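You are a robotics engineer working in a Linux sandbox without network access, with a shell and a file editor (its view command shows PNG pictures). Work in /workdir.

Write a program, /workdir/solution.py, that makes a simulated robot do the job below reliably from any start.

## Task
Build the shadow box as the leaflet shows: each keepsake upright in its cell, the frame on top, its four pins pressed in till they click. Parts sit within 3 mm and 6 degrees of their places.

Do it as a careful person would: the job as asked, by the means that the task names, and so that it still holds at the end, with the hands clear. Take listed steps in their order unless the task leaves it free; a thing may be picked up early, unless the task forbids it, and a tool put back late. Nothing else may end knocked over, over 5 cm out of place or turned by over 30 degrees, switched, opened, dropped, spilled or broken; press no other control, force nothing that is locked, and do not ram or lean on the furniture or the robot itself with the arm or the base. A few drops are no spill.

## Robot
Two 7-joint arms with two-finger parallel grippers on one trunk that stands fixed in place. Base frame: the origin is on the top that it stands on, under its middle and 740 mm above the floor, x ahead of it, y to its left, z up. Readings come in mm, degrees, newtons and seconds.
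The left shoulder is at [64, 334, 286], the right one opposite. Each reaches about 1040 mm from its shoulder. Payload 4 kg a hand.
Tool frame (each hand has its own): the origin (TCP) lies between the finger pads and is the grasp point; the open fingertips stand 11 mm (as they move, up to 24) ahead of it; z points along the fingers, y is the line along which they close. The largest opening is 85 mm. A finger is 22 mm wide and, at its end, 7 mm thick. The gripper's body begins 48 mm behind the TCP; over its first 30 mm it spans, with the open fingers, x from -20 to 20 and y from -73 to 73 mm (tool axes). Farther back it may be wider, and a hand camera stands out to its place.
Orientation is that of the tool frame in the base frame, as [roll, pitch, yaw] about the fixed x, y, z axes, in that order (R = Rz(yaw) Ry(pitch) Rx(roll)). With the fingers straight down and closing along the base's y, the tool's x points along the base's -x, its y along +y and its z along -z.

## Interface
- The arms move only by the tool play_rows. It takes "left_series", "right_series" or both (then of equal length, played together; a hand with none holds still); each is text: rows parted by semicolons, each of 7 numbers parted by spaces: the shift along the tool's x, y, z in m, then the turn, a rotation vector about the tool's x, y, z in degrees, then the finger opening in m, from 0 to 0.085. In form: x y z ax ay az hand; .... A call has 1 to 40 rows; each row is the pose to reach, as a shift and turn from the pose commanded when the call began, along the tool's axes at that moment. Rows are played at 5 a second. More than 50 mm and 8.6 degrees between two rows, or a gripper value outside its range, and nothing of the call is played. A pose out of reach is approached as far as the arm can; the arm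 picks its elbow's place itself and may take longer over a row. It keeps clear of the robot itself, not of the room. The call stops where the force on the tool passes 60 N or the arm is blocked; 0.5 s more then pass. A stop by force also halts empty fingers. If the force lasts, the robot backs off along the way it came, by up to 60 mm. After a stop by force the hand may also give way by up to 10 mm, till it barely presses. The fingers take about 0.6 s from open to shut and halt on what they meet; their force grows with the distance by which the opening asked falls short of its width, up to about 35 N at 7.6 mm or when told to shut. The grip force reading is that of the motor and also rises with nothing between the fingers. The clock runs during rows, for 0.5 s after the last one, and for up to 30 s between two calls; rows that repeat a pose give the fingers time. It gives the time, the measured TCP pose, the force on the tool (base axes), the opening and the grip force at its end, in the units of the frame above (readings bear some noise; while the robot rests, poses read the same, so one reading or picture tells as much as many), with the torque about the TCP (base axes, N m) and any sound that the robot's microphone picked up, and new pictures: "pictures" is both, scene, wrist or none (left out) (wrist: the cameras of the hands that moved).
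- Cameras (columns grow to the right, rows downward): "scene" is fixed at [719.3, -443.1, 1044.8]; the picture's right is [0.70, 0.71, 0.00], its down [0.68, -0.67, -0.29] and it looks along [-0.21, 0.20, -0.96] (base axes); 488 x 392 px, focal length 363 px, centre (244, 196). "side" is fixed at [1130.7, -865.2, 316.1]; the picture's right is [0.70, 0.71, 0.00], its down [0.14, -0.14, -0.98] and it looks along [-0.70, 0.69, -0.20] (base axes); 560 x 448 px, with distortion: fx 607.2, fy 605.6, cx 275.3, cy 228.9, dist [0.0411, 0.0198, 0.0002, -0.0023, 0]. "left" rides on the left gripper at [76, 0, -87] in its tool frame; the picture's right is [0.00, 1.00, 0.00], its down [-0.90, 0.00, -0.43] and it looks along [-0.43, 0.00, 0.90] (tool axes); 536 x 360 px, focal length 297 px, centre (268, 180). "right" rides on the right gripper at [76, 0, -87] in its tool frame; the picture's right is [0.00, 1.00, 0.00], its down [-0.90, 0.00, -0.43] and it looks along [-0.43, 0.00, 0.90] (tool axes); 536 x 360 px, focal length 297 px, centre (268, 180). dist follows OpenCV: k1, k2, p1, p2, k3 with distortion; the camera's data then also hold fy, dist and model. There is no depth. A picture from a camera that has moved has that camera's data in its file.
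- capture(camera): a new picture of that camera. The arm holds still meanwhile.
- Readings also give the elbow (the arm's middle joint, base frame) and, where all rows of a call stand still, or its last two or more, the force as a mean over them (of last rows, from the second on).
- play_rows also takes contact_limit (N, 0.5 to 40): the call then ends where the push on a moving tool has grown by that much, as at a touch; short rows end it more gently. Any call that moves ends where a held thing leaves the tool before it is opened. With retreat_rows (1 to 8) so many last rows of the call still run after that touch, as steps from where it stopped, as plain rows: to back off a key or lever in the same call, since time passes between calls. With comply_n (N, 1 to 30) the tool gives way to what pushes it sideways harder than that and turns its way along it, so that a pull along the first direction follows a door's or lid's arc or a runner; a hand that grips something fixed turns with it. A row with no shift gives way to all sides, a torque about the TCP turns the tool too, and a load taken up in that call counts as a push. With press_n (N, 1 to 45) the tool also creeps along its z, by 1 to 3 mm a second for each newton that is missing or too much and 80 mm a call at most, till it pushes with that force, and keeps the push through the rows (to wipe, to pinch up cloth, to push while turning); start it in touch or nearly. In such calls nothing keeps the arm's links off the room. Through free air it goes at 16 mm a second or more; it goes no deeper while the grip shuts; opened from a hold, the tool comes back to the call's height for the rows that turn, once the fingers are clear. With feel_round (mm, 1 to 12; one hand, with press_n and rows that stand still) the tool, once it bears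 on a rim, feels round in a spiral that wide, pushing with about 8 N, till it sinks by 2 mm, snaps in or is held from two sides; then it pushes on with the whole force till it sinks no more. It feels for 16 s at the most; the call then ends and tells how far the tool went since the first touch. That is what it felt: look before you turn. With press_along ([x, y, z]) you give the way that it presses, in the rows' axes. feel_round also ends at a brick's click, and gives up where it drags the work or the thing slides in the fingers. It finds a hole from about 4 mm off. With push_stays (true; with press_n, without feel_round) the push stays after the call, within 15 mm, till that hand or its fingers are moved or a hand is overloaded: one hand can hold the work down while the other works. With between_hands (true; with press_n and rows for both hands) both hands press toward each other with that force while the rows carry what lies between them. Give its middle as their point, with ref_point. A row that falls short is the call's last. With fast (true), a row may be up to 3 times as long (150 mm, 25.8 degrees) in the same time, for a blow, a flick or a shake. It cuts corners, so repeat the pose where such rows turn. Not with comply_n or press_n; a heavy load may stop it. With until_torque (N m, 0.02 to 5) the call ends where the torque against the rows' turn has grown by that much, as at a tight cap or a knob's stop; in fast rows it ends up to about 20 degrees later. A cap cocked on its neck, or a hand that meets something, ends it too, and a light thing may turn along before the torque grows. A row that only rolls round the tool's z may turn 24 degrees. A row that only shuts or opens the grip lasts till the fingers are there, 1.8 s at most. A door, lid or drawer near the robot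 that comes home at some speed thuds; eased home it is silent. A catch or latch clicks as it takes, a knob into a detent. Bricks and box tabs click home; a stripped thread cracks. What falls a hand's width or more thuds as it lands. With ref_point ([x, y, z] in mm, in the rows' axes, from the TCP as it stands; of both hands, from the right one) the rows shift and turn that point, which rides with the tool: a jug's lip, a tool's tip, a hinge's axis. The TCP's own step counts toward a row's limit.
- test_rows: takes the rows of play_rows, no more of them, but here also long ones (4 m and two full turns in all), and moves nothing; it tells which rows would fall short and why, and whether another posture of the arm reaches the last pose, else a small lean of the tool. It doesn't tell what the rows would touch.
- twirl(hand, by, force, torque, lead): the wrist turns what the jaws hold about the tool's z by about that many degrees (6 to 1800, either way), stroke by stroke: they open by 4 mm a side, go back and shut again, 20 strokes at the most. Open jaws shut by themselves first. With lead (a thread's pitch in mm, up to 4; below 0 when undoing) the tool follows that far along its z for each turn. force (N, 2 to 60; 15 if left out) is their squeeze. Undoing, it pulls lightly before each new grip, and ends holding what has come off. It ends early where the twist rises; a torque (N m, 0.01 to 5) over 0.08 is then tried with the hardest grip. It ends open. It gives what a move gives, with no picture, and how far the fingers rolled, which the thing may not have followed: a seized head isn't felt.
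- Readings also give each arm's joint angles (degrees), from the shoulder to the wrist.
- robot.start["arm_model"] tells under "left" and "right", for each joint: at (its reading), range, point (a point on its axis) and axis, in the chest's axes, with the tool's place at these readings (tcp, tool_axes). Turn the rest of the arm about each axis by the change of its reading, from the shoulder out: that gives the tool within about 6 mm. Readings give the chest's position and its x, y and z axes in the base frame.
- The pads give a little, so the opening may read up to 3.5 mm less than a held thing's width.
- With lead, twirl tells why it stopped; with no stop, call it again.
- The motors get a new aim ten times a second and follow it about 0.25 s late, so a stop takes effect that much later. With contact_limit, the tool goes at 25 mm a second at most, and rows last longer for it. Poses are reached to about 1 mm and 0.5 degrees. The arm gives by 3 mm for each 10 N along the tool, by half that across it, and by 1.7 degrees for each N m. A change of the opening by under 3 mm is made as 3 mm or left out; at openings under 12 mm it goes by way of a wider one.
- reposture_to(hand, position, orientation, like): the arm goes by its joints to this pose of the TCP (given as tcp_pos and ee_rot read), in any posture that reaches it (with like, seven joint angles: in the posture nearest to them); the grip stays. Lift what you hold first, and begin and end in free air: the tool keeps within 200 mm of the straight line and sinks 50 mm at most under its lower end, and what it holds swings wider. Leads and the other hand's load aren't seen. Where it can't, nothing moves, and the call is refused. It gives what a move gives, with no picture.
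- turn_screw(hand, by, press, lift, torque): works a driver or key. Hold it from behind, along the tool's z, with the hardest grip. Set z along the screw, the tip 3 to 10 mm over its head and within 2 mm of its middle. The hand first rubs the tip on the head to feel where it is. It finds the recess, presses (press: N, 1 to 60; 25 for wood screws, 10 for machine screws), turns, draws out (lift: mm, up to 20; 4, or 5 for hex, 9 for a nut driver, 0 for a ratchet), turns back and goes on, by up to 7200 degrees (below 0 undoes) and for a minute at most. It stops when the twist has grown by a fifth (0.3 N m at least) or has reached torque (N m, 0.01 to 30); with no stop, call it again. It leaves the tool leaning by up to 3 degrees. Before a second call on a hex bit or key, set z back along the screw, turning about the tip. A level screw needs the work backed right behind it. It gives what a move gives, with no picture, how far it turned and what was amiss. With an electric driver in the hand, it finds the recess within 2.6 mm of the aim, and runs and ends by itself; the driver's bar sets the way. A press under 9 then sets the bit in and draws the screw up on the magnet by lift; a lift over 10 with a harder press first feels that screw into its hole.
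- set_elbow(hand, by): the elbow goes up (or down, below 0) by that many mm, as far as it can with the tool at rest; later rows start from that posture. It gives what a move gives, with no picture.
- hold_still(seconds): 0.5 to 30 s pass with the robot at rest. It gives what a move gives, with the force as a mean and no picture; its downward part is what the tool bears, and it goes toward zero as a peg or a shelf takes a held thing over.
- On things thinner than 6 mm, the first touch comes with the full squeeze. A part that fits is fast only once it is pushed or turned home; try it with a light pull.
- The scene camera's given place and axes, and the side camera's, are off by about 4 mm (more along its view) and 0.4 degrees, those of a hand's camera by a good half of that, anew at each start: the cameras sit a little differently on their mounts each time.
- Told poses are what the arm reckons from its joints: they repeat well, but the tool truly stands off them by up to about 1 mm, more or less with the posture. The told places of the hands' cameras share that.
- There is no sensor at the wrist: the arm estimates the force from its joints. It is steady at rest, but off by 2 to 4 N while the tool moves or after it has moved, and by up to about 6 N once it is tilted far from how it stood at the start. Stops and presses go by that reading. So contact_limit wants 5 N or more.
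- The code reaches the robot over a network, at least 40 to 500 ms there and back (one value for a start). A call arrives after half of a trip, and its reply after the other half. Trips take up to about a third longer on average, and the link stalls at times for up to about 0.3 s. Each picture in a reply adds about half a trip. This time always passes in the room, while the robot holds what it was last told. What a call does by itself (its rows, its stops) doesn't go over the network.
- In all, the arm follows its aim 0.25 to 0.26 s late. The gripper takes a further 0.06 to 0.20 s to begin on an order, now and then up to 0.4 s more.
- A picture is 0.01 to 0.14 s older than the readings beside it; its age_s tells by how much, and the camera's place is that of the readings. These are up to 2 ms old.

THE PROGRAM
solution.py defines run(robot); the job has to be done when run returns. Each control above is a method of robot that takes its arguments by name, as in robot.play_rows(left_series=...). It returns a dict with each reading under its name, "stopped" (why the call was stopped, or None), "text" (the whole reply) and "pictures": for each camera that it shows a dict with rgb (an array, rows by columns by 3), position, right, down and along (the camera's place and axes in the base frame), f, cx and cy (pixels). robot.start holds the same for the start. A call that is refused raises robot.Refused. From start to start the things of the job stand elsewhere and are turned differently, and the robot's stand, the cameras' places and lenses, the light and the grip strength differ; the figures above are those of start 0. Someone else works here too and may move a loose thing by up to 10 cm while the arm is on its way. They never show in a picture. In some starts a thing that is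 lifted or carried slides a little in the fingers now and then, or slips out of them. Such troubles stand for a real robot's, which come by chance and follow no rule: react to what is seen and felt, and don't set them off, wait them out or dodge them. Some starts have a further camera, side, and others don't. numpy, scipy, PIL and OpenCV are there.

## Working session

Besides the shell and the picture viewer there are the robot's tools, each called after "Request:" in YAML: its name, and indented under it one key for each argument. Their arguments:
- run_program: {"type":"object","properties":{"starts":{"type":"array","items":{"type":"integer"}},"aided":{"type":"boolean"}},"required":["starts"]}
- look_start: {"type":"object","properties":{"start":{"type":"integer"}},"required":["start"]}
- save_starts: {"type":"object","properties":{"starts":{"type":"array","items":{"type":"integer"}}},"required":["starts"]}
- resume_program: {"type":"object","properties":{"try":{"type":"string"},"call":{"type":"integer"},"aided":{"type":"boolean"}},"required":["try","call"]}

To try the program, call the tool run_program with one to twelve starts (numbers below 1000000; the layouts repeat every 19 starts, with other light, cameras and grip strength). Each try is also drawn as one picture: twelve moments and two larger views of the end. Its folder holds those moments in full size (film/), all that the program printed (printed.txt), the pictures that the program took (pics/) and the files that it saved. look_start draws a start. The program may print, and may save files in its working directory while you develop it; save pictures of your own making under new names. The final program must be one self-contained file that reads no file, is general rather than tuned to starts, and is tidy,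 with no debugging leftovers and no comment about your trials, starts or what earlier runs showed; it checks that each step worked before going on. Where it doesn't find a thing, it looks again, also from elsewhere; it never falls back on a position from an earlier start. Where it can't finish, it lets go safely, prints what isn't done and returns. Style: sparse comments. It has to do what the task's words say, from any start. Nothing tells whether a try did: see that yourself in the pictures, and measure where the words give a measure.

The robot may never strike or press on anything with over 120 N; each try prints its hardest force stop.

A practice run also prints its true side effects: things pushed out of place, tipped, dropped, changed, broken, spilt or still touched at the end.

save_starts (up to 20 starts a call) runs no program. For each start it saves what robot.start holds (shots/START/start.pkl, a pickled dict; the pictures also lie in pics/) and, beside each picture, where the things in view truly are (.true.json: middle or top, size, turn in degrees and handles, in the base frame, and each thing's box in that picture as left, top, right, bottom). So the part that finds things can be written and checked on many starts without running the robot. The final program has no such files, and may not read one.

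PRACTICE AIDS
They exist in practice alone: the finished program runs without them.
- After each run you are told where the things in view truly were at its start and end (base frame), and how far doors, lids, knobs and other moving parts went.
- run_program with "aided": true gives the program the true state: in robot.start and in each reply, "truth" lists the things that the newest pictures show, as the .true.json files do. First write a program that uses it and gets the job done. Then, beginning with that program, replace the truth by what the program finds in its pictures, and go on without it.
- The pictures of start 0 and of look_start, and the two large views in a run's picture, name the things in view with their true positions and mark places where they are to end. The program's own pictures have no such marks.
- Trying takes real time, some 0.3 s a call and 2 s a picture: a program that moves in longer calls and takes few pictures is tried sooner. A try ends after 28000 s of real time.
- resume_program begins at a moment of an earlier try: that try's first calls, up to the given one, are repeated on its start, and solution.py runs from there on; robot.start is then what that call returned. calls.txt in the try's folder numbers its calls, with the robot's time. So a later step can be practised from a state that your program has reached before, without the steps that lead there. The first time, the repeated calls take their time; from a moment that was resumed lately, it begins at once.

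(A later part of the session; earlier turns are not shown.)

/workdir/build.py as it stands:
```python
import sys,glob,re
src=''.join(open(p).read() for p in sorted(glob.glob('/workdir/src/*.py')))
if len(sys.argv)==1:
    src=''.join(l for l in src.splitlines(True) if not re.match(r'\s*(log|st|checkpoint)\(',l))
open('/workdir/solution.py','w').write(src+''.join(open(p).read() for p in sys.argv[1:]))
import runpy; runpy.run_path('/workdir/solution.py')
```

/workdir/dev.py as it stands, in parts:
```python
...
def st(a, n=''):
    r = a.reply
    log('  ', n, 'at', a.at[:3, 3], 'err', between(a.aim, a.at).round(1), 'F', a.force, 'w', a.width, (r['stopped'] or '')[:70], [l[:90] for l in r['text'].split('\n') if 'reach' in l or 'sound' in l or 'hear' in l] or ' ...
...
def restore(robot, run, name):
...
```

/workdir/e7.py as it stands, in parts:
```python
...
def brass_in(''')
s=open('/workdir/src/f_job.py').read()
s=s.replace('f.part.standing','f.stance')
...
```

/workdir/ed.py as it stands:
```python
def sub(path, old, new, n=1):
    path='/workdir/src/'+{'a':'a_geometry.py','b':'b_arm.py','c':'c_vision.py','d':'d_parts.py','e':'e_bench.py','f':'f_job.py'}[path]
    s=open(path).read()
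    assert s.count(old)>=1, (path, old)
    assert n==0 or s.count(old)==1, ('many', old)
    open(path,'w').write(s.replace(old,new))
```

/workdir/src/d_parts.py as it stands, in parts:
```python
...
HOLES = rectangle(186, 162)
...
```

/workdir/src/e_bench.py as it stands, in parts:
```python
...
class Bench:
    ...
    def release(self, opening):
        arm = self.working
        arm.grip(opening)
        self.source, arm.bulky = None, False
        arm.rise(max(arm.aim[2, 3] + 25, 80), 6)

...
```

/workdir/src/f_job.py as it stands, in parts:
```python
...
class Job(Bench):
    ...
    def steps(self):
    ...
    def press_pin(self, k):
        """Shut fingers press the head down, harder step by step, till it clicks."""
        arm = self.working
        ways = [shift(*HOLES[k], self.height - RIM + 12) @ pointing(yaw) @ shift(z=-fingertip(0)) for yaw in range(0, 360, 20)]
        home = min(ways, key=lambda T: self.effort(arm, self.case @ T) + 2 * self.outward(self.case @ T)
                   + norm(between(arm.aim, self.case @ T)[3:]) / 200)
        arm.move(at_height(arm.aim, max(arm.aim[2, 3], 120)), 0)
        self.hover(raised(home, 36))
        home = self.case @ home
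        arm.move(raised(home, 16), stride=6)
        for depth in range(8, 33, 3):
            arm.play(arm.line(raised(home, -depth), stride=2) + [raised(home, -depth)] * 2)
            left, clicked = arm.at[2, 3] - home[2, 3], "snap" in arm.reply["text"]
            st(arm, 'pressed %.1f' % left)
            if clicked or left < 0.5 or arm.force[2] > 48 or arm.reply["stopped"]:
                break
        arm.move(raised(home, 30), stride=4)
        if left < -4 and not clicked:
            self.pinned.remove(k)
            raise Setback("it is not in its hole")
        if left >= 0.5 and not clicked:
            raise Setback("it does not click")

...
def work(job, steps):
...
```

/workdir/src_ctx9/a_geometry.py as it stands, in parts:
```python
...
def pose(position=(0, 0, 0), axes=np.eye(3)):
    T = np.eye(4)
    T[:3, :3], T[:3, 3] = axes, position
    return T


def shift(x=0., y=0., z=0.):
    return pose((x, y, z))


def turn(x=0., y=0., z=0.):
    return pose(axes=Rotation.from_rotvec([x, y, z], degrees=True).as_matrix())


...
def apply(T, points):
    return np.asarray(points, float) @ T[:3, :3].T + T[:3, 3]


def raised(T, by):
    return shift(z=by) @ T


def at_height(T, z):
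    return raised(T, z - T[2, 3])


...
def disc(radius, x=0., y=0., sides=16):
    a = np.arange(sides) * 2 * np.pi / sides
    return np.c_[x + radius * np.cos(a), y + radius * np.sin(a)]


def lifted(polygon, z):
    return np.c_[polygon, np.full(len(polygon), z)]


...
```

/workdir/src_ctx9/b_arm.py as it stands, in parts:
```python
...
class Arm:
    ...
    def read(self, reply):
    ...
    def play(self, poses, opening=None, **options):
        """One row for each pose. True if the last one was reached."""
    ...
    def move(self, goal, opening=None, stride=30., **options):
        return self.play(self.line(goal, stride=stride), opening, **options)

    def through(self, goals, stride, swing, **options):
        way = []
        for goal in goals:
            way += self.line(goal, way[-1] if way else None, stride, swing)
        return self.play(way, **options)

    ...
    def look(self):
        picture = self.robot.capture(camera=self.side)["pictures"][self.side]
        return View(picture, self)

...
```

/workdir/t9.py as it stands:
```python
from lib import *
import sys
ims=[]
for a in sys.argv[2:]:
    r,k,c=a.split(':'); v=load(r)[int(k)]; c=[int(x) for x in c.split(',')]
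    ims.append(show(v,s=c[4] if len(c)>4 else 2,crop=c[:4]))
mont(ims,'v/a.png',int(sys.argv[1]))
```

```bash
cd /workdir && grep -n "STEP a pin" runs/048_start62/log.txt | head; awk '/STEP a pin/{n++} n==1' runs/048_start62/log.txt | cut -c1-210 | head -50; grep -E "^4(4[0-9]|5[0-9]) " runs/048_start62/trace.txt | cut -c1-200
```

```text
281:STEP a pin 761.40
327:STEP a pin 891.60
338:STEP a pin 912.30
348:STEP a pin 929.80
384:STEP a pin 1035.10
420:STEP a pin 1154.10
446:STEP a pin 1250.50
STEP a pin 761.40
    #70 pin_views/scan r call 397
board [ 247.1 -174.1    7.9    0.1    0. ] 0.97 145.54
pins [('lying', 203.0, -79.0, 15.0, -27, 0.86), ('lying', 185.0, -240.0, 14.0, 179, 0.65)]
  plan left 9.50 4.50 31.00
    #71 look_at_pin/look_at l call 403
  close [('lying', 204.4, -78.2, 14.5, -30, 0.9)]
  test_rows left hand would fall short: row 11, 12 (row 11: joint 7 at its end (1 is at the shoulder); short by 2.0 mm and 12.0 degrees; another posture of the arm reaches the last pose)
  plan left 11.39 6.39 28.83
    #72 take_pin l call 408
  two views [ 0.22 -0.01 -0.04  0.23  1.2  -0.  ] 0.89
   gripped at [206.9 -78.1  32.1] err [-0.3 -0.2  0.4  0.2  0.   0.2] F [-0.3  1.2  0.7] w 12.90  
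  elbow left [ 47.4  48.4 -35.9  77.7  28.7  61.9  70.5]
   laid at [ 305.2 -221.    32.5] err [-0.4 -0.2 -0.5  0.1  0.  -0.2] F [1.8 1.  0. ] w 12.90  
  plan right 0.26 0.00 13
    #73 look_at_pin/look_at r call 426
  close [('lying', 300.3, -222.6, 14.4, -179, 0.89)]
  test_rows right hand would fall short: row 13, 14 (row 13: joint 6 at its end (1 is at the shoulder); short by 16.0 mm and 111.0 degrees; another posture of the arm reaches the last pose)
  test_rows right hand would fall short: row 12, 13, 14 (row 12: joint 6 at its end (1 is at the shoulder); short by 15.0 mm and 103.0 degrees; another posture of the arm reaches the last pose)
  test_rows right hand would fall short: row 13, 14 (row 13: joint 6 at its end (1 is at the shoulder); short by 15.0 mm and 111.0 degrees; another posture of the arm reaches the last pose)
  test_rows right hand would fall short: row 13, 14 (row 13: joint 6 at its end (1 is at the shoulder); short by 16.0 mm and 109.0 degrees; another posture of the arm reaches the last pose)
  test_rows right hand would fall short: row 12, 13, 14 (row 12: joint 6 at its end (1 is at the shoulder); short by 15.0 mm and 103.0 degrees; another posture of the arm reaches the last pose)
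  test_rows right hand would fall short: row 12, 13, 14 (row 12: joint 6 at its end (1 is at the shoulder); short by 15.0 mm and 103.0 degrees; another posture of the arm reaches the last pose)
  plan right 2.26 0.00 13
    #74 take_pin r call 435
  two views [-0.09 -0.02 -0.07 -0.14 -4.04 -0.  ] 0.87
   gripped at [ 312.7 -222.3   34. ] err [ 0.5 -0.  -0.7  0.1  0.   0.2] F [-0.5 -0.8  4.4] w 12.90  
  elbow right [-41.2  47.1 -47.  103.8   2.   56.3  40.5]
  elbow right [-39.4  76.5 -32.4  60.  -28.6  91.8 123.4]
    #75 insert_pin/hover r call 445
  in hand [-1.22 -0.03  0.39 -0.69  0.76  0.  ] 0.64 39.52 12.90
  hole [-0.02  0.08] 0.00 0.00
  case moved [ 3.42  0.25 -0.02 -0.14] 0.96 127.92 [0.13 0.1  0.08]
   peck 6.1 at [ 589.1 -318.9   71.7] err [-0.1 -0.5 -0.3 -0.2  0.1  0.4] F [-1.2 -0.9  0. ] w 12.90  
   in 7.5 at [ 590.1 -318.8   70.3] err [ 5.3  0.5 -1.7  0.1  0.5 -0.2] F [-2.6 -0.5  7.9] w 12.90  
  elbow right [ 24.8  44.8  41.2  85.8 -34.7  63.3   8.8]
    #76 press_pin/hover r call 456
  case moved [-0.12 -0.24  0.04 -0.19] 1.00 56.00 [0.1  0.2  0.07]
   pressed 10.9 at [ 593.3 -299.2   94.3] err [  7.5  -1.4 -18.9   0.4   1.6   0.3] F [ 1.1 -1.2 28.1] w 0.00  
   pressed 10.5 at [ 594.2 -299.3   93.9] err [  8.4  -1.7 -21.5   0.5   1.8   0.3] F [ 0.9 -0.5 31.5] w 0.00  
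   pressed 10.3 at [ 594.3 -299.4   93.7] err [  8.6  -1.6 -24.3   0.4   1.9   0.4] F [-1.  -1.4 37.1] w 0.00  
   pressed 10.1 at [ 594.5 -299.5   93.5] err [  8.8  -1.6 -27.1   0.4   1.9   0.4] F [-2.7 -1.6 42. ] w 0.00  
   pressed 9.9 at [ 594.7 -299.5   93.3] err [  9.   -1.6 -29.9   0.4   1.9   0.4] F [-4.8 -1.5 47.5] w 0.00  
   pressed 9.6 at [ 595.2 -300.8   93. ] err [  9.9  -0.6 -32.6   0.4   2.    0.5] F [-5.9 -2.6 52. ] w 0.00  
SETBACK a pin it does not click 
   recover at [ 585.7 -298.6  114. ] err [ 0.2  0.7 -0.6  0.   0.1  0.2] F [ 0.4  0.  -0.2] w 0.00  
440 845.3 right at [ 424.1 -261.5  120.3] rot [-146.8, -9.3, 38.7] q [-41.2  47.1 -47.  103.8   2.   56.3  40.5] F [-0.5 -0.1  0.7] w 12.9 []
441 847.4 right at [ 424.5 -261.2  120.5] rot [-146.9, -9.2, 38.7] q [-17.8  37.3  -9.1 104.7 -25.4  61.5  67.9] F [-0.3 -0.3  0.8] w 12.9 ['right hand out of reach, approached as far as the arm can: 
442 850.6 right at [ 574.1 -314.4  120.3] rot [-161.7, -73.5, 81.1] q [-39.4  76.5 -32.4  60.  -28.6  91.8 123.4] F [-1.2  0.9 -0.4] w 12.9 []
443 852.3 right at [ 573.9 -313.3  119.9] rot [-161.4, -73.4, 80.9] q [-29.1  72.2  -6.9  60.8 -48.  100.6 134.7] F [-1.3  0.1 -1.1] w 12.9 ['right hand out of reach, approached as far as the arm can:
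444 853.3 right at [ 586.5 -317.7   92.3] rot [-178.9, -78.0, 98.7] q [-30.   79.2  -9.2  53.6 -48.3 102.9 138.3] F [-1.3 -0.5  0. ] w 12.9 []
446 855.3 right at [ 589.4 -319.5   82.3] rot [179.5, -77.2, 99.8] q [-30.   80.   -9.   52.8 -48.1 102.1 138.8] F [-0.8 -0.3  0. ] w 12.9 []
447 857.9 right at [ 589.1 -318.9   71.7] rot [179.6, -77.2, 99.7] q [-30.   81.1  -9.1  52.2 -47.9 101.8 139.2] F [-1.2 -0.9  0. ] w 12.9 []
448 859.5 right at [ 590.1 -318.8   70.3] rot [177.2, -77.6, 102.4] q [-29.4  81.8  -7.9  51.  -49.  102.9 139.8] F [-2.6 -0.5  7.9] w 12.9 []
449 861.3 right at [ 590.1 -318.9   70.4] rot [177.2, -77.7, 102.4] q [-29.5  81.9  -8.   51.  -49.  103.  139.8] F [-0.8 -0.2 -0.1] w 21.7 []
450 862.9 right at [ 589.4 -319.5   89.5] rot [178.0, -77.0, 101.5] q [-29.6  79.   -8.2  53.2 -48.7 102.7 139.1] F [-1.1  0.  -1.2] w 21.7 []
451 864.0 right at [ 589.4 -318.8  120.4] rot [178.2, -77.0, 101.4] q [-29.9  75.7  -8.9  55.1 -48.9 103.2 137.5] F [-0.4  0.6 -1.4] w 0.0 []
452 867.0 right at [ 587.8 -308.4  120.2] rot [-144.6, -20.2, 35.4] q [-10.6  52.6  13.3  74.2 -44.8  82.2  80.6] F [-0.9  0.5  0. ] w 0.0 []
453 870.1 right at [ 586.2 -298.9  119.9] rot [-177.2, 1.3, -16.1] q [ 24.8  44.8  41.2  85.8 -34.7  63.3   8.8] F [-1.  -0.4  0.5] w 0.0 []
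454 871.9 right at [ 586.5 -298.4  119.6] rot [-177.2, 1.3, -15.9] q [  8.9  40.2  12.6  85.  -13.3  56.7  -7.7] F [0.4 0.2 0. ] w 0.0 ['right hand out of reach, approached as far as the arm can: row 
455 872.9 right at [ 586.4 -297.3  119.5] rot [180.0, -0.1, -20.4] q [ 12.6  40.1  15.6  85.6 -12.   55.8 -14.2] F [-0.5  0.   0.1] w 0.0 []
457 874.6 right at [ 585.9 -297.8   99.5] rot [180.0, 0.0, -20.9] q [ 12.4  41.7  15.2  86.8 -12.6  53.1 -14.2] F [-0.7 -0.5  1. ] w 0.0 []
458 878.0 right at [ 593.3 -299.2   94.3] rot [-179.6, -1.6, -21.0] q [ 12.4  42.1  15.1  87.4 -12.8  50.6 -14.1] F [ 1.1 -1.2 28.1] w 0.0 []
459 879.4 right at [ 594.2 -299.3   93.9] rot [-179.5, -1.8, -21.0] q [ 12.3  42.1  15.1  87.5 -12.8  50.3 -14. ] F [ 0.9 -0.5 31.5] w 0.0 []
```

```bash
cd /workdir && rm -f v/a.png; python3 t9.py 2 048_start62:75:170,90,370,290,4 048_start62:76:170,90,370,290,4 2>&1 | tail -3
```

```text
(no output)
```

View /workdir/v/a.png

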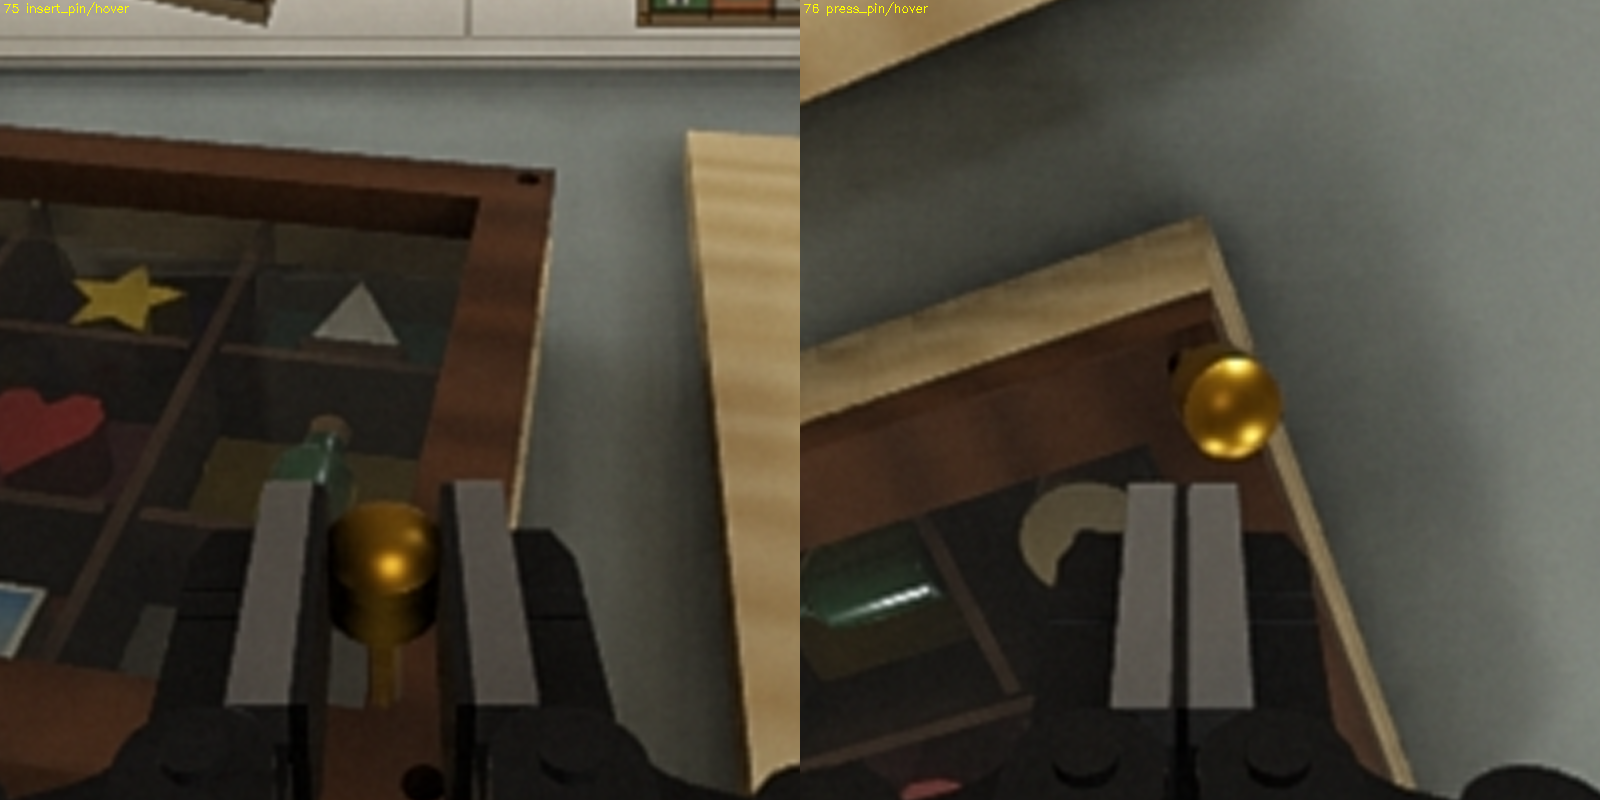

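```bash
cd /workdir && cat > exp.py <<'EOF'
def run(robot):
    job = restore(robot, '048_start62', 4)
    arm = job.right
    arm.read(robot.start); arm.aim = arm.at; arm.opening = 4.
    z0 = arm.at[2, 3] + 6.1
    T = at_height(arm.aim, z0)
    def rep(n): print(n, 'depth %.1f' % (z0 - arm.at[2, 3]), 'xy', (arm.at - T)[:2, 3], 'F', arm.force, 'M', arm.moment)
    arm.move(raised(T, -13), stride=1.5, contact_limit=12); rep('push')
    for k in range(2):
        d = z0 - arm.at[2, 3]
        for x, y in ((1.5, 0), (0, 1.5), (-1.5, 0), (0, -1.5), (0, 0)):
            arm.play([shift(x, y, -min(13, d + 3.5)) @ T] * 2); rep('wiggle %s %s' % (x, y))
        arm.move(raised(T, -13), stride=1.5, contact_limit=12); rep('push')
    arm.look()
EOF
python3 build.py dev.py exp.py
```

```text
(no output)
```

Request:
resume_program:
  try: "048_start62"
  call: 447

```text
start 62: the program ran to its end; ended at 872 s after 14 calls; force stops 0; side effects: sb pin1 is still touched; picture: runs/052_start62/film.png
truly, at the start (base frame, mm): keepsake case middle [496.0, -219.0, 18.0], turned -1.0 degrees; lighthouse tile middle [248.0, -205.0, 19.0], turned -3.0 degrees; star tile middle [333.0, -128.0, 17.0], turned 0.0 degrees; boat tile middle [165.0, -299.0, 18.0], turned 103.0 degrees; compass tile middle [138.0, -103.0, 17.0], turned -22.0 degrees; heart tile middle [333.0, -282.0, 18.0], turned 2.0 degrees; bottle tile middle [248.0, -128.0, 18.0], turned -2.0 degrees; house tile middle [248.0, -282.0, 18.0], turned 1.0 degrees; photo tile middle [333.0, -205.0, 17.0], turned -3.0 degrees; spool tile middle [117.0, -198.0, 19.0], turned 38.0 degrees; long divider middle [751.0, -328.0, 17.0], turned 1.0 degrees; short divider middle [750.0, -262.0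, 17.0], turned 1.0 degrees; long divider middle [750.0, -295.0, 17.0], turned 1.0 degrees; short divider middle [749.0, -229.0, 17.0], turned 1.0 degrees; glazed frame middle [747.0, -118.0, 20.0], turned 1.0 degrees; corner pin middle [182.0, -238.0, 15.0], turned -174.0 degrees
truly, at the end (base frame, mm): keepsake case middle [495.0, -216.0, 18.0], turned -1.0 degrees; lighthouse tile middle [437.0, -165.0, 17.0], turned -1.0 degrees; star tile middle [496.0, -165.0, 15.0], turned -1.0 degrees; boat tile middle [554.0, -167.0, 16.0], turned -1.0 degrees; compass tile middle [436.0, -215.0, 15.0], turned -1.0 degrees; heart tile middle [495.0, -215.0, 16.0], turned -1.0 degrees; bottle tile middle [553.0, -217.0, 16.0], turned -1.0 degrees; house tile middle [436.0, -266.0, 16.0], turned -1.0 degrees; photo tile middle [495.0, -267.0, 15.0], turned 0.0 degrees; spool tile middle [553.0, -267.0, 18.0], turned -1.0 degrees; long divider middle [495.0, -241.0, 19.0], turned -1.0 degrees; short divider middle [525.0, -216.0, 19.0], turned 89.0 degrees; long divider middle [495.0, -190.0, 19.0], turned -1.0 degrees; short divider middle [466.0, -215.0, 19.0], turned 89.0 degrees; glazed frame middle [495.0, -216.0, 41.0], turned -1.0 degrees; corner pin middle [182.0, -241.0, 15.0], turned -86.0 degrees
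push depth 8.0 xy [ 0.6 -0.2] F [-3.1 -0.7  7.8] M [0.05 0.06 0.1 ]
wiggle 1.5 0 depth 8.1 xy [ 1.  -0.1] F [-5.3 -0.5  7.2] M [-0.03  0.05  0.13]
wiggle 0 1.5 depth 8.0 xy [1. 0.] F [-3.7 -2.4  7.4] M [-0.03  0.04  0.07]
wiggle -1.5 0 depth 8.1 xy [0.7 0. ] F [-0.8 -0.6  6.6] M [ 0.02 -0.07 -0.02]
wiggle 0 -1.5 depth 8.2 xy [ 0.9 -0.2] F [-2.5  1.4  6.7] M [ 0.09 -0.01  0.  ]
wiggle 0 0 depth 8.1 xy [ 0.8 -0.1] F [-1.1  0.7  5.1] M [ 0.05 -0.02  0.02]
push depth 8.2 xy [ 1.  -0.1] F [-3.4 -0.7  8.4] M [0.08 0.06 0.07]
wiggle 1.5 0 depth 8.2 xy [1.4 0.1] F [-5.5 -0.2  7.1] M [0.07 0.13 0.16]
wiggle 0 1.5 depth 8.1 xy [1.  0.2] F [-0.9 -2.1  6.2] M [-0.06 -0.06  0.05]
wiggle -1.5 0 depth 8.2 xy [0.7 0. ] F [1.  0.7 5.3] M [ 0.04 -0.09  0.02]
wiggle 0 -1.5 depth 8.3 xy [ 1.  -0.1] F [-2.2  1.5  6.1] M [ 0.03 -0.05  0.1 ]
wiggle 0 0 depth 8.2 xy [ 1.  -0.1] F [-1.5  0.6  6. ] M [ 0.02 -0.07  0.09]
push depth 8.3 xy [ 1.1 -0.1] F [-3.4 -0.5  7.9] M [ 0.01 -0.01  0.09]
```

```bash
cd /workdir && cat > exp.py <<'EOF'
def run(robot):
    job = restore(robot, '048_start62', 4)
    arm = job.right
    arm.read(robot.start); arm.aim = arm.at; arm.opening = 4.
    z0 = arm.at[2, 3] + 6.1
    T = at_height(arm.aim, z0)
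    def rep(n): print(n, 'depth %.1f' % (z0 - arm.at[2, 3]), 'xy', (arm.at - T)[:2, 3], 'F', arm.force, 'M', arm.moment)
    arm.move(raised(T, -13), stride=1.5, contact_limit=12); rep('push')
    P = pose(np.array([586., -297.5, 48.]), T[:3, :3])
    for ax, a in (('y', 4), ('y', 8), ('y', 0), ('y', -4), ('y', -8), ('y', 0), ('z', 4), ('z', -4), ('z', 0)):
        d = z0 - arm.at[2, 3]
        arm.play([P @ turn(**{ax: a}) @ inv(P) @ raised(T, -min(13, d + 3.5))] * 3)
        back = P @ turn(**{ax: -a}) @ inv(P) @ arm.at
        print(ax, a, 'depth %.1f' % (z0 - back[2, 3]), 'F', arm.force, 'M', arm.moment)
    arm.move(raised(T, -13), stride=1.5, contact_limit=12); rep('push')
    arm.look()
EOF
python3 build.py dev.py exp.py
```

```text
(no output)
```

Request:
resume_program:
  try: "048_start62"
  call: 447

```text
start 62: the program ran to its end; ended at 872 s after 12 calls; force stops 0; side effects: sb pin1 is still touched; picture: runs/053_start62/film.png
truly, at the start (base frame, mm): keepsake case middle [496.0, -219.0, 18.0], turned -1.0 degrees; lighthouse tile middle [248.0, -205.0, 19.0], turned -3.0 degrees; star tile middle [333.0, -128.0, 17.0], turned 0.0 degrees; boat tile middle [165.0, -299.0, 18.0], turned 103.0 degrees; compass tile middle [138.0, -103.0, 17.0], turned -22.0 degrees; heart tile middle [333.0, -282.0, 18.0], turned 2.0 degrees; bottle tile middle [248.0, -128.0, 18.0], turned -2.0 degrees; house tile middle [248.0, -282.0, 18.0], turned 1.0 degrees; photo tile middle [333.0, -205.0, 17.0], turned -3.0 degrees; spool tile middle [117.0, -198.0, 19.0], turned 38.0 degrees; long divider middle [751.0, -328.0, 17.0], turned 1.0 degrees; short divider middle [750.0, -262.0, 17.0], turned 1.0 degrees; long divider middle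 [750.0, -295.0, 17.0], turned 1.0 degrees; short divider middle [749.0, -229.0, 17.0], turned 1.0 degrees; glazed frame middle [747.0, -118.0, 20.0], turned 1.0 degrees; corner pin middle [182.0, -238.0, 15.0], turned -174.0 degrees
truly, at the end (base frame, mm): keepsake case middle [494.0, -216.0, 18.0], turned -1.0 degrees; lighthouse tile middle [437.0, -165.0, 17.0], turned -1.0 degrees; star tile middle [496.0, -166.0, 15.0], turned -1.0 degrees; boat tile middle [554.0, -167.0, 16.0], turned -1.0 degrees; compass tile middle [436.0, -215.0, 15.0], turned -1.0 degrees; heart tile middle [494.0, -215.0, 16.0], turned -1.0 degrees; bottle tile middle [553.0, -217.0, 16.0], turned -1.0 degrees; house tile middle [436.0, -266.0, 16.0], turned -1.0 degrees; photo tile middle [495.0, -267.0, 15.0], turned -1.0 degrees; spool tile middle [552.0, -268.0, 18.0], turned -1.0 degrees; long divider middle [494.0, -241.0, 19.0], turned -1.0 degrees; short divider middle [524.0, -216.0, 19.0], turned 89.0 degrees; long divider middle [495.0, -191.0, 19.0], turned -1.0 degrees; short divider middle [465.0, -215.0, 19.0], turned 89.0 degrees; glazed frame middle [494.0, -216.0, 41.0], turned -1.0 degrees; corner pin middle [182.0, -241.0, 15.0], turned -86.0 degrees
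push depth 8.0 xy [1. 0.] F [-2.5 -0.5  8.2] M [0.01 0.03 0.16]
y 4 depth 8.1 F [-0.9 -1.1  5.3] M [-0.11  0.01  0.13]
y 8 depth 8.3 F [-0.1 -1.6  8.6] M [-0.01  0.06  0.02]
y 0 depth 11.7 F [-0.5  0.3  2.4] M [ 0.17 -0.07  0.08]
y -4 depth 12.1 F [1.5 1.3 0.1] M [ 0.14 -0.05 -0.04]
y -8 depth 12.4 F [-0.7  2.5 -0.1] M [ 0.14 -0.07  0.02]
y 0 depth 13.1 F [-3.1  0.3 -0.3] M [-0.03 -0.09 -0.07]
z 4 depth 13.1 F [ 0.6  0.4 -1.3] M [-0.08 -0.11 -0.01]
z -4 depth 13.1 F [-1.4 -1.  -0.9] M [-0.06  0.   -0.28]
z 0 depth 13.0 F [-1.3 -1.7 -0.6] M [-0.07 -0.05 -0.24]
push depth 13.0 xy [ 0.6 -0.2] F [-1.  -1.7 -0.7] M [-0.08 -0.06 -0.23]
```

```bash
cd /workdir && cat > e15.py <<'EOF'
from ed import sub
sub('f', '''                arm.move(raised(T, -13), stride=1.5, contact_limit=12)
                st(arm, 'in %.1f' % (T[2, 3] - arm.at[2, 3]))
                return arm.at[2, 3] < T[2, 3] - 6.5
''', '''                return self.work_in(T, held) > 6.5
''')
sub('f', '''    def press_pin(self, k):
''', '''    def work_in(self, touching, held):
        """Tells how deep the pin went. One that sits askew in the fingers jams, till rocking rights it."""
        arm = self.working
        mouth = pose(apply(touching @ held, (0, 0, -19)), touching[:3, :3])
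        for rocks in (True, True, False):
            arm.move(raised(touching, -13), stride=1.5, contact_limit=12)
            depth = touching[2, 3] - arm.at[2, 3]
            st(arm, 'in %.1f' % depth)
            if depth > 9.5 or not rocks:
                return depth
            arm.play([mouth @ turn(y=a) @ inv(mouth) @ raised(touching, -depth - 3) for a in (-4, -8, -8, -2, 3, 6, 6, 0, 0)])

    def press_pin(self, k):
''')
EOF
python3 e15.py && cat > exp.py <<'EOF'
def run(robot):
    job = restore(robot, '048_start62', 4)
    arm = job.right
    arm.read(robot.start); arm.aim = arm.at; arm.opening = 4.
    T = at_height(arm.aim, arm.at[2, 3] + 6.1)
    held = inv(T) @ shift(586, -297.5, 48 + 19)
    print(job.work_in(T, held))
    job.case = shift(0, 3.4) @ job.case
    job.pinned.append(int(norm(apply(job.case, lifted(HOLES, 0))[:, :2] - (586, -297.5), axis=1).argmin()))
    job.release(22)
    work(job, job.steps()[-4:])
EOF
python3 build.py dev.py exp.py
```

```text
(no output)
```

Request:
resume_program:
  try: "048_start62"
  call: 447

```text
start 62: the program ran to its end; ended at 1251 s after 237 calls; force stops 1, the hardest at 60 N; side effects: none; picture: runs/054_start62/film.png
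truly, at the start (base frame, mm): keepsake case middle [496.0, -219.0, 18.0], turned -1.0 degrees; lighthouse tile middle [248.0, -205.0, 19.0], turned -3.0 degrees; star tile middle [333.0, -128.0, 17.0], turned 0.0 degrees; boat tile middle [165.0, -299.0, 18.0], turned 103.0 degrees; compass tile middle [138.0, -103.0, 17.0], turned -22.0 degrees; heart tile middle [333.0, -282.0, 18.0], turned 2.0 degrees; bottle tile middle [248.0, -128.0, 18.0], turned -2.0 degrees; house tile middle [248.0, -282.0, 18.0], turned 1.0 degrees; photo tile middle [333.0, -205.0, 17.0], turned -3.0 degrees; spool tile middle [117.0, -198.0, 19.0], turned 38.0 degrees; long divider middle [751.0, -328.0, 17.0], turned 1.0 degrees; short divider middle [750.0, -262.0, 17.0], turned 1.0 degrees; long divider middle [750.0, -295.0, 17.0], turned 1.0 degrees; short divider middle [749.0, -229.0, 17.0], turned 1.0 degrees; glazed frame middle [747.0, -118.0, 20.0], turned 1.0 degrees; corner pin middle [182.0, -238.0, 15.0], turned -174.0 degrees
truly, at the end (base frame, mm): keepsake case middle [496.0, -217.0, 18.0], turned 0.0 degrees; lighthouse tile middle [437.0, -166.0, 17.0], turned 0.0 degrees; star tile middle [496.0, -166.0, 15.0], turned 0.0 degrees; boat tile middle [554.0, -167.0, 16.0], turned 0.0 degrees; compass tile middle [437.0, -217.0, 15.0], turned 0.0 degrees; heart tile middle [495.0, -216.0, 16.0], turned 0.0 degrees; bottle tile middle [554.0, -217.0, 16.0], turned 0.0 degrees; house tile middle [437.0, -268.0, 16.0], turned 0.0 degrees; photo tile middle [496.0, -268.0, 15.0], turned 0.0 degrees; spool tile middle [554.0, -268.0, 18.0], turned 0.0 degrees; long divider middle [495.0, -242.0, 19.0], turned 0.0 degrees; short divider middle [525.0, -217.0,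 19.0], turned 90.0 degrees; long divider middle [496.0, -191.0, 19.0], turned 0.0 degrees; short divider middle [466.0, -217.0, 19.0], turned 90.0 degrees; glazed frame middle [495.0, -217.0, 41.0], turned 0.0 degrees; corner pin middle [589.0, -136.0, 44.0], turned -28.0 degrees
8.599999999999994
a pin: it does not click
The shadow box is built.
```

```bash
cd /workdir && grep -v "test_rows\|elbow" runs/054_start62/log.txt | cut -c1-200 | head -120
```

```text
   in 8.0 at [ 590.3 -319.    69.9] err [ 4.8  1.  -1.3  0.2  0.5 -0.6] F [-2.5 -0.6  8. ] w 12.90  
   in 8.5 at [ 590.3 -319.    69.4] err [ 4.4  1.  -1.2  0.   0.5 -0.6] F [-3.3 -1.4  8.3] w 12.90  
   in 8.6 at [ 590.1 -318.8   69.3] err [ 4.3  0.8 -0.9  0.1  0.3 -0.7] F [-2.   0.8  6.9] w 12.90  
STEP a pin 869.80
    #0 press_pin/hover r call 407
  case moved [ 3.25 -3.38  0.14 -0.38] 0.96 68.49 [0.08 0.13 0.06]
    #1 press_pin/hover r call 409
  case moved [-0.06  0.21 -0.19  0.01] 1.00 56.00 [0.1  0.22 0.07]
   pressed 10.4 at [ 593.1 -297.6   93.8] err [  7.   -2.8 -18.4   0.6   1.6  -0. ] F [ 0.9 -0.2 27.8] w 0.00  
   pressed 9.9 at [ 594.  -297.4   93.3] err [  7.8  -3.3 -20.9   0.6   1.7   0.1] F [ 0.  -0.4 31.2] w 0.00  
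   pressed 9.7 at [ 594.1 -297.3   93.1] err [  7.9  -3.4 -23.7   0.6   1.9   0.1] F [-0.2 -0.5 34.8] w 0.00  
   pressed 9.6 at [ 594.2 -297.3   93. ] err [  8.   -3.5 -26.6   0.6   1.9   0.2] F [-2.3 -0.6 40.1] w 0.00  
   pressed 9.4 at [ 594.3 -297.3   92.8] err [  8.1  -3.5 -29.4   0.6   2.    0.3] F [-4.2 -0.8 45.2] w 0.00  
   pressed 9.4 at [ 594.7 -297.4   92.8] err [  8.5  -3.6 -32.4   0.6   2.    0.3] F [-6.  -0.8 50.5] w 0.00  
SETBACK a pin it does not click 
   recover at [ 585.2 -297.3  113.8] err [-0.5 -0.3 -0.4  0.1  0.2 -0. ] F [-0.4  0.1  0. ] w 0.00  
STEP a pin 899.30
    #2 press_pin/hover r call 422
  case moved [ 0.62 -0.52 -0.06 -0.03] 1.00 57.00 [0.09 0.2  0.07]
   pressed 6.4 at [ 589.1 -297.6   89.7] err [  2.6  -1.7 -14.4   0.3   0.7  -0. ] F [-3.  -0.3 22.9] w 0.00  
   pressed 6.2 at [ 589.3 -297.5   89.5] err [  2.7  -1.9 -17.2   0.4   0.9  -0. ] F [-3.6 -0.3 27.7] w 0.00  
   pressed 5.8 at [ 589.9 -297.6   89.1] err [  3.3  -2.  -19.8   0.4   0.9   0.1] F [-5.4 -0.3 32.8] w 0.00  
   pressed 5.4 at [ 590.3 -297.4   88.7] err [  3.6  -2.3 -22.4   0.4   1.    0.1] F [-7.5 -0.2 37.7] w 0.00  
   pressed 4.8 at [ 590.2 -297.    88.1] err [  3.4  -2.7 -24.8   0.5   1.   -0. ] F [-7.8  0.4 40.4] w 0.00  
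   pressed -0.2 at [ 587.2 -294.2   83.1] err [0. 0. 0. 0. 0. 0.] F [-1.8  0.   4. ] w 0.00 stopped in row 3 (right hand): the force on the tool passed its limit  ['heard: snap']
    cp 3 call 430
STEP a pin 915.50
    #3 pin_views/scan r call 433
board [ 247.7 -174.1    7.9   -0.     0. ] 0.96 142.55
pins [('lying', 185.0, -241.0, 14.0, -173, 0.75)]
  plan left 5.00 0.00 13.00
    #4 look_at_pin/look_at l call 439
  close [('lying', 185.4, -239.7, 14.5, -176, 0.91)]
  plan left 5.15 0.00 13.00
    #5 take_pin l call 443
  two views [ 0.56  0.05 -0.1  -0.1  -1.27  0.  ] 0.90
   gripped at [ 190.6 -239.9   33.4] err [-0.2  0.5 -0.5  0.1 -0.  -0. ] F [-1.9  0.5 -1. ] w 12.90  
   laid at [ 306.4 -134.4   33.3] err [-0.1 -0.2 -0.2  0.2 -0.1 -0.2] F [-0.1  0.3 -1.2] w 12.90  
  plan right 0.79 0.00 13
    #6 look_at_pin/look_at r call 458
  close [('lying', 302.4, -134.7, 14.4, -180, 0.89)]
  plan right 2.79 0.00 13
    #7 take_pin r call 469
  two views [ 0.13 -0.03 -0.08  0.19 -3.84 -0.  ] 0.86
   gripped at [ 314.3 -134.8   34.1] err [ 0.1  0.3 -0.4 -0.  -0.1 -0.1] F [-0.6 -1.9  0.9] w 12.90  
    #8 insert_pin/hover r call 478
  in hand [-2.52  0.39  1.07  0.09  3.4  -0.  ] 0.98 56.00 12.90
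  hole [-1.03  0.95] 1.00 12.00
   peck -0.7 at [ 597.8 -155.3   78.3] err [-0.2 -0.4 -0.6 -0.1  0.6 -0.2] F [-1.  -0.1  0.6] w 12.90 stopped in row 9 (right hand): the force on the tool changed by as muc 
   peck 6.0 at [ 598.5 -156.3   73. ] err [-0.2 -0.3 -0.8 -0.   0.1 -0.3] F [-1.4 -0.5 -0.5] w 12.90  
   in 12.4 at [ 598.6 -155.9   66.6] err [ 0.4  0.  -0.7 -0.1  0.1 -0.3] F [-1.4 -0.1  1.1] w 12.90  
    #9 press_pin/hover r call 490
  case moved [ 1.65 -1.46  0.82  0.54] 1.00 59.00 [0.13 0.09 0.06]
   pressed -1.2 at [ 589.1 -136.5   82.9] err [ 0.1  1.2 -6.8 -0.2 -0.   0.2] F [-3.2 -1.1 12.3] w 0.00  ['heard: snap']
    cp 2 call 493
STEP a pin 1024.90
    #10 pin_views/scan r call 497
board [ 247.5 -174.4    7.9    0.1    0. ] 0.98 147.94
pins []
    #11 pin_views/scan r call 500
pins []
    #12 pin_views/scan l call 506
pins [('lying', 135.0, -33.0, 15.0, 97, 0.72), ('lying', 343.0, -35.0, 14.0, -179, 0.64)]
  plan left 8.75 3.75 31.00
    #13 look_at_pin/look_at l call 510
  close [('lying', 134.3, -33.3, 14.4, 95, 0.86)]
  plan left 8.73 3.73 31.14
    #14 take_pin l call 518
  two views [ 0.48  0.05 -0.2   0.45 -1.72  0.  ] 0.83
   gripped at [135.3 -30.1  32.4] err [ 0.5  0.4 -0.2 -0.3  0.1  0. ] F [ 0.4 -0.4 -0.5] w 31.20  
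   laid at [ 302.5 -221.3   32. ] err [-0.5 -0.  -0.   0.3 -0.1  0.1] F [ 0.3  0.4 -0.9] w 31.20  
  plan right 1.34 0.00 13
    #15 look_at_pin/look_at r call 536
  close [('lying', 304.7, -218.7, 14.3, -121, 0.88)]
  plan right 3.34 0.00 13
    #16 take_pin r call 548
  two views [ 0.29 -0.08 -0.1   1.34 -1.59 -0.  ] 0.90
   gripped at [ 310.6 -208.6   34.2] err [-0.   0.2 -0.1  0.   0.   0. ] F [ 0.6 -0.4  2.3] w 12.90  
    #17 insert_pin/hover r call 558
  in hand [-1.21  0.31  0.37  0.55 -1.67  0.  ] 1.00 57.00 12.90
  hole [-0.44  0.42] 1.00 11.00
   peck 5.4 at [ 420.3 -145.6   72.5] err [ 0.5  0.1 -0.5 -0.1  0.  -0.1] F [-0.9 -0.7  2. ] w 12.90  
   in 9.6 at [ 420.1 -145.4   68.3] err [ 3.3  0.2 -0.9 -0.  -0.2 -0.2] F [-2.5 -1.2  7.7] w 12.90  
    #18 press_pin/hover r call 566
  case moved [ 0.43 -0.36 -0.69  0.09] 1.00 42.00 [0.23 0.21 0.1 ]
   pressed -0.5 at [ 402.1 -135.1   82.9] err [ 0.1  0.3 -7.5 -0.1 -0.1 -0. ] F [-4.5 -1.7 17.4] w 0.00  ['heard: snap']
    cp 1 call 569
STEP a pin 1154.40
  plan right 9.00 5.00 13.00
    #19 look_at_pin/look_at r call 572
  close [('lying', 341.4, -34.1, 14.5, -180, 0.84)]
  plan right 11.91 5.50 31.00
    #20 take_pin r call 586
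   gripped at [337.5 -24.1  33.3] err [ 0.1  0.4 -0.3  0.1  0.2 -0.1] F [-0.7  0.1  1.2] w 30.80  
   laid at [ 298.8 -203.9   33.2] err [-0.3 -0.5  0.   0.3 -0.  -0.1] F [-0.1 -1.1  1.2] w 30.80  
  plan right 1.06 0.00 13
    #21 look_at_pin/look_at r call 599
  close [('lying', 301.6, -211.5, 14.3, -180, 0.91)]
  plan right 1.06 0.00 13
    #22 take_pin r call 605
  two views [ 0.75  0.18 -0.1   0.07 -3.02 -0.  ] 0.86
   gripped at [ 313.3 -211.8   34.4] err [ 0.   0.2 -0.1  0.2  0.1  0.1] F [ 0.1 -0.2  0.5] w 12.90  
    #23 insert_pin/hover r call 614
  in hand [-1.3   0.51  0.38  0.34  1.71  0.  ] 0.94 46.91 12.90
  hole [-0.79  0.62] 1.00 11.00
   peck 6.3 at [ 404.4 -317.6   71.5] err [-0.4  0.2 -0.3 -0.2  0.1  0.2] F [-0.1  0.3 -0.2] w 12.90  
   in 12.0 at [ 404.4 -317.6   65.8] err [ 0.9  0.2 -0.6 -0.1  0.3  0.2] F [-0.8 -0.3  3.1] w 12.90  
    #24 press_pin/hover r call 626
  case moved [ 0.22 -0.46 -0.01 -0.19] 1.00 45.00 [0.23 0.22 0.09]
   pressed -0.7 at [ 400.9 -297.1   82.7] err [ 0.  -0.2 -7.3  0.2 -0.4 -0. ] F [-4.  -0.4 19.9] w 0.00  ['heard: snap']
    cp 0 call 629
```

```bash
cd /workdir && cat > exp.py <<'EOF'
def run(robot):
    job = restore(robot, '048_start62', 4)
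    arm = job.right
    arm.read(robot.start); arm.aim = arm.at; arm.opening = 4.
    z0 = arm.at[2, 3] + 6.1
    T = at_height(arm.aim, z0)
    def rep(n): print(n, 'depth %.1f' % (z0 - arm.at[2, 3]), 'xy', (arm.at - T)[:2, 3], 'F', arm.force)
    for x, y in ((0, 0), (0, 1.2), (0, -1.2), (-1.2, 0), (1.2, 0)):
        S = shift(x, y) @ T
        arm.move(raised(S, -5), stride=1); rep('  up')
        arm.move(raised(S, -13), stride=1.5, contact_limit=12); rep('push %s %s' % (x, y))
    arm.look()
EOF
python3 build.py dev.py exp.py
```

```text
(no output)
```

Request:
resume_program:
  try: "048_start62"
  call: 447

```text
start 62: the program ran to its end; ended at 878 s after 11 calls; force stops 0; side effects: sb pin1 is still touched; picture: runs/055_start62/film.png
truly, at the start (base frame, mm): keepsake case middle [496.0, -219.0, 18.0], turned -1.0 degrees; lighthouse tile middle [248.0, -205.0, 19.0], turned -3.0 degrees; star tile middle [333.0, -128.0, 17.0], turned 0.0 degrees; boat tile middle [165.0, -299.0, 18.0], turned 103.0 degrees; compass tile middle [138.0, -103.0, 17.0], turned -22.0 degrees; heart tile middle [333.0, -282.0, 18.0], turned 2.0 degrees; bottle tile middle [248.0, -128.0, 18.0], turned -2.0 degrees; house tile middle [248.0, -282.0, 18.0], turned 1.0 degrees; photo tile middle [333.0, -205.0, 17.0], turned -3.0 degrees; spool tile middle [117.0, -198.0, 19.0], turned 38.0 degrees; long divider middle [751.0, -328.0, 17.0], turned 1.0 degrees; short divider middle [750.0, -262.0, 17.0], turned 1.0 degrees; long divider middle [750.0, -295.0, 17.0], turned 1.0 degrees; short divider middle [749.0, -229.0, 17.0], turned 1.0 degrees; glazed frame middle [747.0, -118.0, 20.0], turned 1.0 degrees; corner pin middle [182.0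, -238.0, 15.0], turned -174.0 degrees
truly, at the end (base frame, mm): keepsake case middle [495.0, -216.0, 18.0], turned -1.0 degrees; lighthouse tile middle [437.0, -165.0, 17.0], turned -1.0 degrees; star tile middle [496.0, -166.0, 15.0], turned -1.0 degrees; boat tile middle [554.0, -167.0, 16.0], turned -1.0 degrees; compass tile middle [436.0, -215.0, 15.0], turned -1.0 degrees; heart tile middle [495.0, -215.0, 16.0], turned -1.0 degrees; bottle tile middle [553.0, -217.0, 16.0], turned -1.0 degrees; house tile middle [436.0, -266.0, 16.0], turned -1.0 degrees; photo tile middle [495.0, -267.0, 15.0], turned 0.0 degrees; spool tile middle [553.0, -267.0, 18.0], turned -1.0 degrees; long divider middle [495.0, -241.0, 19.0], turned -1.0 degrees; short divider middle [525.0, -216.0, 19.0], turned 89.0 degrees; long divider middle [495.0, -191.0, 19.0], turned -1.0 degrees; short divider middle [466.0, -215.0, 19.0], turned 89.0 degrees; glazed frame middle [495.0, -216.0, 41.0], turned -1.0 degrees; corner pin middle [182.0, -241.0, 15.0], turned -86.0 degrees
  up depth 5.0 xy [-0.1 -0.2] F [-1.2 -0.7 -0.5]
push 0 0 depth 8.1 xy [ 0.7 -0.2] F [-0.9 -1.1  8.4]
  up depth 5.0 xy [-0.3  1.1] F [-0.8 -0.3 -0.5]
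push 0 1.2 depth 8.1 xy [0.3 0.9] F [-2.4 -0.5  8.3]
  up depth 5.4 xy [ 0.1 -1.9] F [-0.6  1.  -0.4]
push 0 -1.2 depth 8.1 xy [ 0.4 -1.6] F [-3.1  0.2  8.3]
  up depth 5.1 xy [-1.7  0.2] F [-0.5  0.8 -1.4]
push -1.2 0 depth 8.1 xy [-0.7 -0.3] F [-1.8 -1.6  7.8]
  up depth 4.7 xy [1.4 0.6] F [-2.  -0.3 -1.6]
push 1.2 0 depth 7.9 xy [1.3 0.2] F [-4.  -0.1  7.8]
```

```bash
cd /workdir && cat > exp.py <<'EOF'
def run(robot):
    job = restore(robot, '048_start62', 4)
    arm = job.right
    arm.read(robot.start); arm.aim = arm.at; arm.opening = 4.
    z0 = arm.at[2, 3] + 6.1
    T = at_height(arm.aim, z0)
    def rep(n): print(n, 'depth %.1f' % (z0 - arm.at[2, 3]), 'xy', (arm.at - T)[:2, 3], 'F', arm.force)
    arm.move(raised(T, -13), stride=1.5, contact_limit=12); rep('push')
    robot.capture(camera='scene')
    try: robot.capture(camera='side')
    except Exception as e: print(e)
    arm.look()
    P = pose(np.array([586., -297.5, 48.]), T[:3, :3])
    for ax, a in (('z', 3), ('z', 6), ('z', 0), ('z', -3), ('z', -6), ('z', 0), ('y', -5), ('y', -10), ('y', -14), ('y', -7), ('y', 0)):
        d = z0 - arm.at[2, 3] if a == 0 or ax == 'z' else 8.1
        arm.play([P @ turn(**{ax: a}) @ inv(P) @ raised(T, -11.8)] * 3)
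        back = P @ turn(**{ax: -a}) @ inv(P) @ arm.at
        print(ax, a, 'depth %.1f' % (z0 - back[2, 3]), 'F', arm.force, 'M', arm.moment)
    arm.move(raised(T, -13), stride=1.5, contact_limit=12); rep('push')
    arm.look()
EOF
python3 build.py dev.py exp.py
```

```text
(no output)
```

Request:
resume_program:
  try: "048_start62"
  call: 447

```text
start 62: the program ran to its end; ended at 875 s after 17 calls; force stops 0; side effects: sb pin1 is still touched; picture: runs/056_start62/film.png
truly, at the start (base frame, mm): keepsake case middle [496.0, -219.0, 18.0], turned -1.0 degrees; lighthouse tile middle [248.0, -205.0, 19.0], turned -3.0 degrees; star tile middle [333.0, -128.0, 17.0], turned 0.0 degrees; boat tile middle [165.0, -299.0, 18.0], turned 103.0 degrees; compass tile middle [138.0, -103.0, 17.0], turned -22.0 degrees; heart tile middle [333.0, -282.0, 18.0], turned 2.0 degrees; bottle tile middle [248.0, -128.0, 18.0], turned -2.0 degrees; house tile middle [248.0, -282.0, 18.0], turned 1.0 degrees; photo tile middle [333.0, -205.0, 17.0], turned -3.0 degrees; spool tile middle [117.0, -198.0, 19.0], turned 38.0 degrees; long divider middle [751.0, -328.0, 17.0], turned 1.0 degrees; short divider middle [750.0, -262.0, 17.0], turned 1.0 degrees; long divider middle [750.0, -295.0, 17.0], turned 1.0 degrees; short divider middle [749.0, -229.0, 17.0], turned 1.0 degrees; glazed frame middle [747.0, -118.0, 20.0], turned 1.0 degrees; corner pin middle [182.0, -238.0, 15.0], turned -174.0 degrees
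truly, at the end (base frame, mm): keepsake case middle [495.0, -216.0, 18.0], turned -1.0 degrees; lighthouse tile middle [437.0, -165.0, 17.0], turned -1.0 degrees; star tile middle [496.0, -166.0, 15.0], turned -1.0 degrees; boat tile middle [554.0, -167.0, 16.0], turned -1.0 degrees; compass tile middle [436.0, -215.0, 15.0], turned -1.0 degrees; heart tile middle [495.0, -215.0, 16.0], turned -1.0 degrees; bottle tile middle [553.0, -217.0, 16.0], turned -1.0 degrees; house tile middle [436.0, -266.0, 16.0], turned -1.0 degrees; photo tile middle [495.0, -267.0, 15.0], turned 0.0 degrees; spool tile middle [552.0, -267.0, 18.0], turned -1.0 degrees; long divider middle [494.0, -241.0, 19.0], turned -1.0 degrees; short divider middle [525.0, -216.0, 19.0], turned 89.0 degrees; long divider middle [495.0, -190.0, 19.0], turned -1.0 degrees; short divider middle [466.0, -215.0, 19.0], turned 89.0 degrees; glazed frame middle [495.0, -216.0, 41.0], turned -1.0 degrees; corner pin middle [587.0, -299.0, 53.0], turned -115.0 degrees
push depth 8.0 xy [1. 0.] F [-2.5 -0.5  8.2]
z 3 depth 8.2 F [-0.1  0.9  5.8] M [ 0.11 -0.11  0.05]
z 6 depth 8.1 F [ 0.  -0.4  5.1] M [ 0.19  0.01 -0.12]
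z 0 depth 8.5 F [-1.5 -0.4  5.6] M [ 0.18 -0.04 -0.05]
z -3 depth 8.2 F [-1.9 -0.2  4.9] M [0.21 0.07 0.09]
z -6 depth 8.4 F [-2.4 -0.7  4.8] M [ 0.19 -0.03  0.23]
z 0 depth 8.5 F [-1.1  0.9  4.6] M [-0.04 -0.06 -0.12]
y -5 depth 8.4 F [-1.9  0.6  6.3] M [ 0.05 -0.07  0.09]
y -10 depth 8.3 F [0.2 1.8 5.2] M [ 0.13 -0.19 -0.08]
y -14 depth 9.1 F [-0.2  2.   2.2] M [ 0.19 -0.29  0.03]
y -7 depth 10.2 F [-0.3  0.5  2.4] M [-0.07 -0.03  0.03]
y 0 depth 10.8 F [-1.4 -0.1  2.8] M [-0.07 -0.05 -0.01]
push depth 10.8 xy [ 1.1 -0.4] F [-1.1 -1.2  4.2]
```

```bash
cd /workdir && cat > e16.py <<'EOF'
from ed import sub
import re
s=open('src/f_job.py').read()
a=s.index('    def work_in('); b=s.index('    def press_pin(')
open('src/f_job.py','w').write(s[:a]+s[b:])
sub('f', '''                return self.work_in(T, held) > 6.5
''', '''                arm.move(raised(T, -13), stride=1.5, contact_limit=12)
                st(arm, 'in %.1f' % (T[2, 3] - arm.at[2, 3]))
                return arm.at[2, 3] < T[2, 3] - 6.5
''')
sub('f', '''        arm.move(raised(home, 16), stride=6)
''', '''        arm.through([raised(home, z) for z in (16, 10, 7, 4, 4)], 6, 1)
        st(arm, 'touched %.1f' % (arm.at[2, 3] - home[2, 3]))
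        for radius in (3, 5):
            if arm.at[2, 3] > home[2, 3] + 8.5:
                arm.play([shift(x, y, 4) @ home for x, y in [*disc(radius, sides=12), (0, 0), (0, 0)]])
                st(arm, 'stirred %.1f' % (arm.at[2, 3] - home[2, 3]))
''')
sub('f', '''        """Shut fingers press the head down, harder step by step, till it clicks."""''',
'''        """Shut fingers press the head down, harder step by step, till it clicks. A pin that hangs is stirred free first."""''')
EOF
python3 e16.py && grep -n "def disc" -A4 src/a_geometry.py && cat > exp.py <<'EOF'
def run(robot):
    job = restore(robot, '048_start62', 4)
    arm = job.right
    arm.read(robot.start); arm.aim = arm.at; arm.opening = 22.
    job.case = shift(3.4, 0.25) @ job.case
    job.pinned.append(int(norm(apply(job.case, lifted(HOLES, 0))[:, :2] - (586, -297.5), axis=1).argmin()))
    work(job, job.steps()[-1:])
    print(open('log.txt').read())
EOF
python3 build.py dev.py exp.py
```

```text
91:def disc(radius, x=0., y=0., sides=16):
92-    a = np.arange(sides) * 2 * np.pi / sides
93-    return np.c_[x + radius * np.cos(a), y + radius * np.sin(a)]
94-
95-
```

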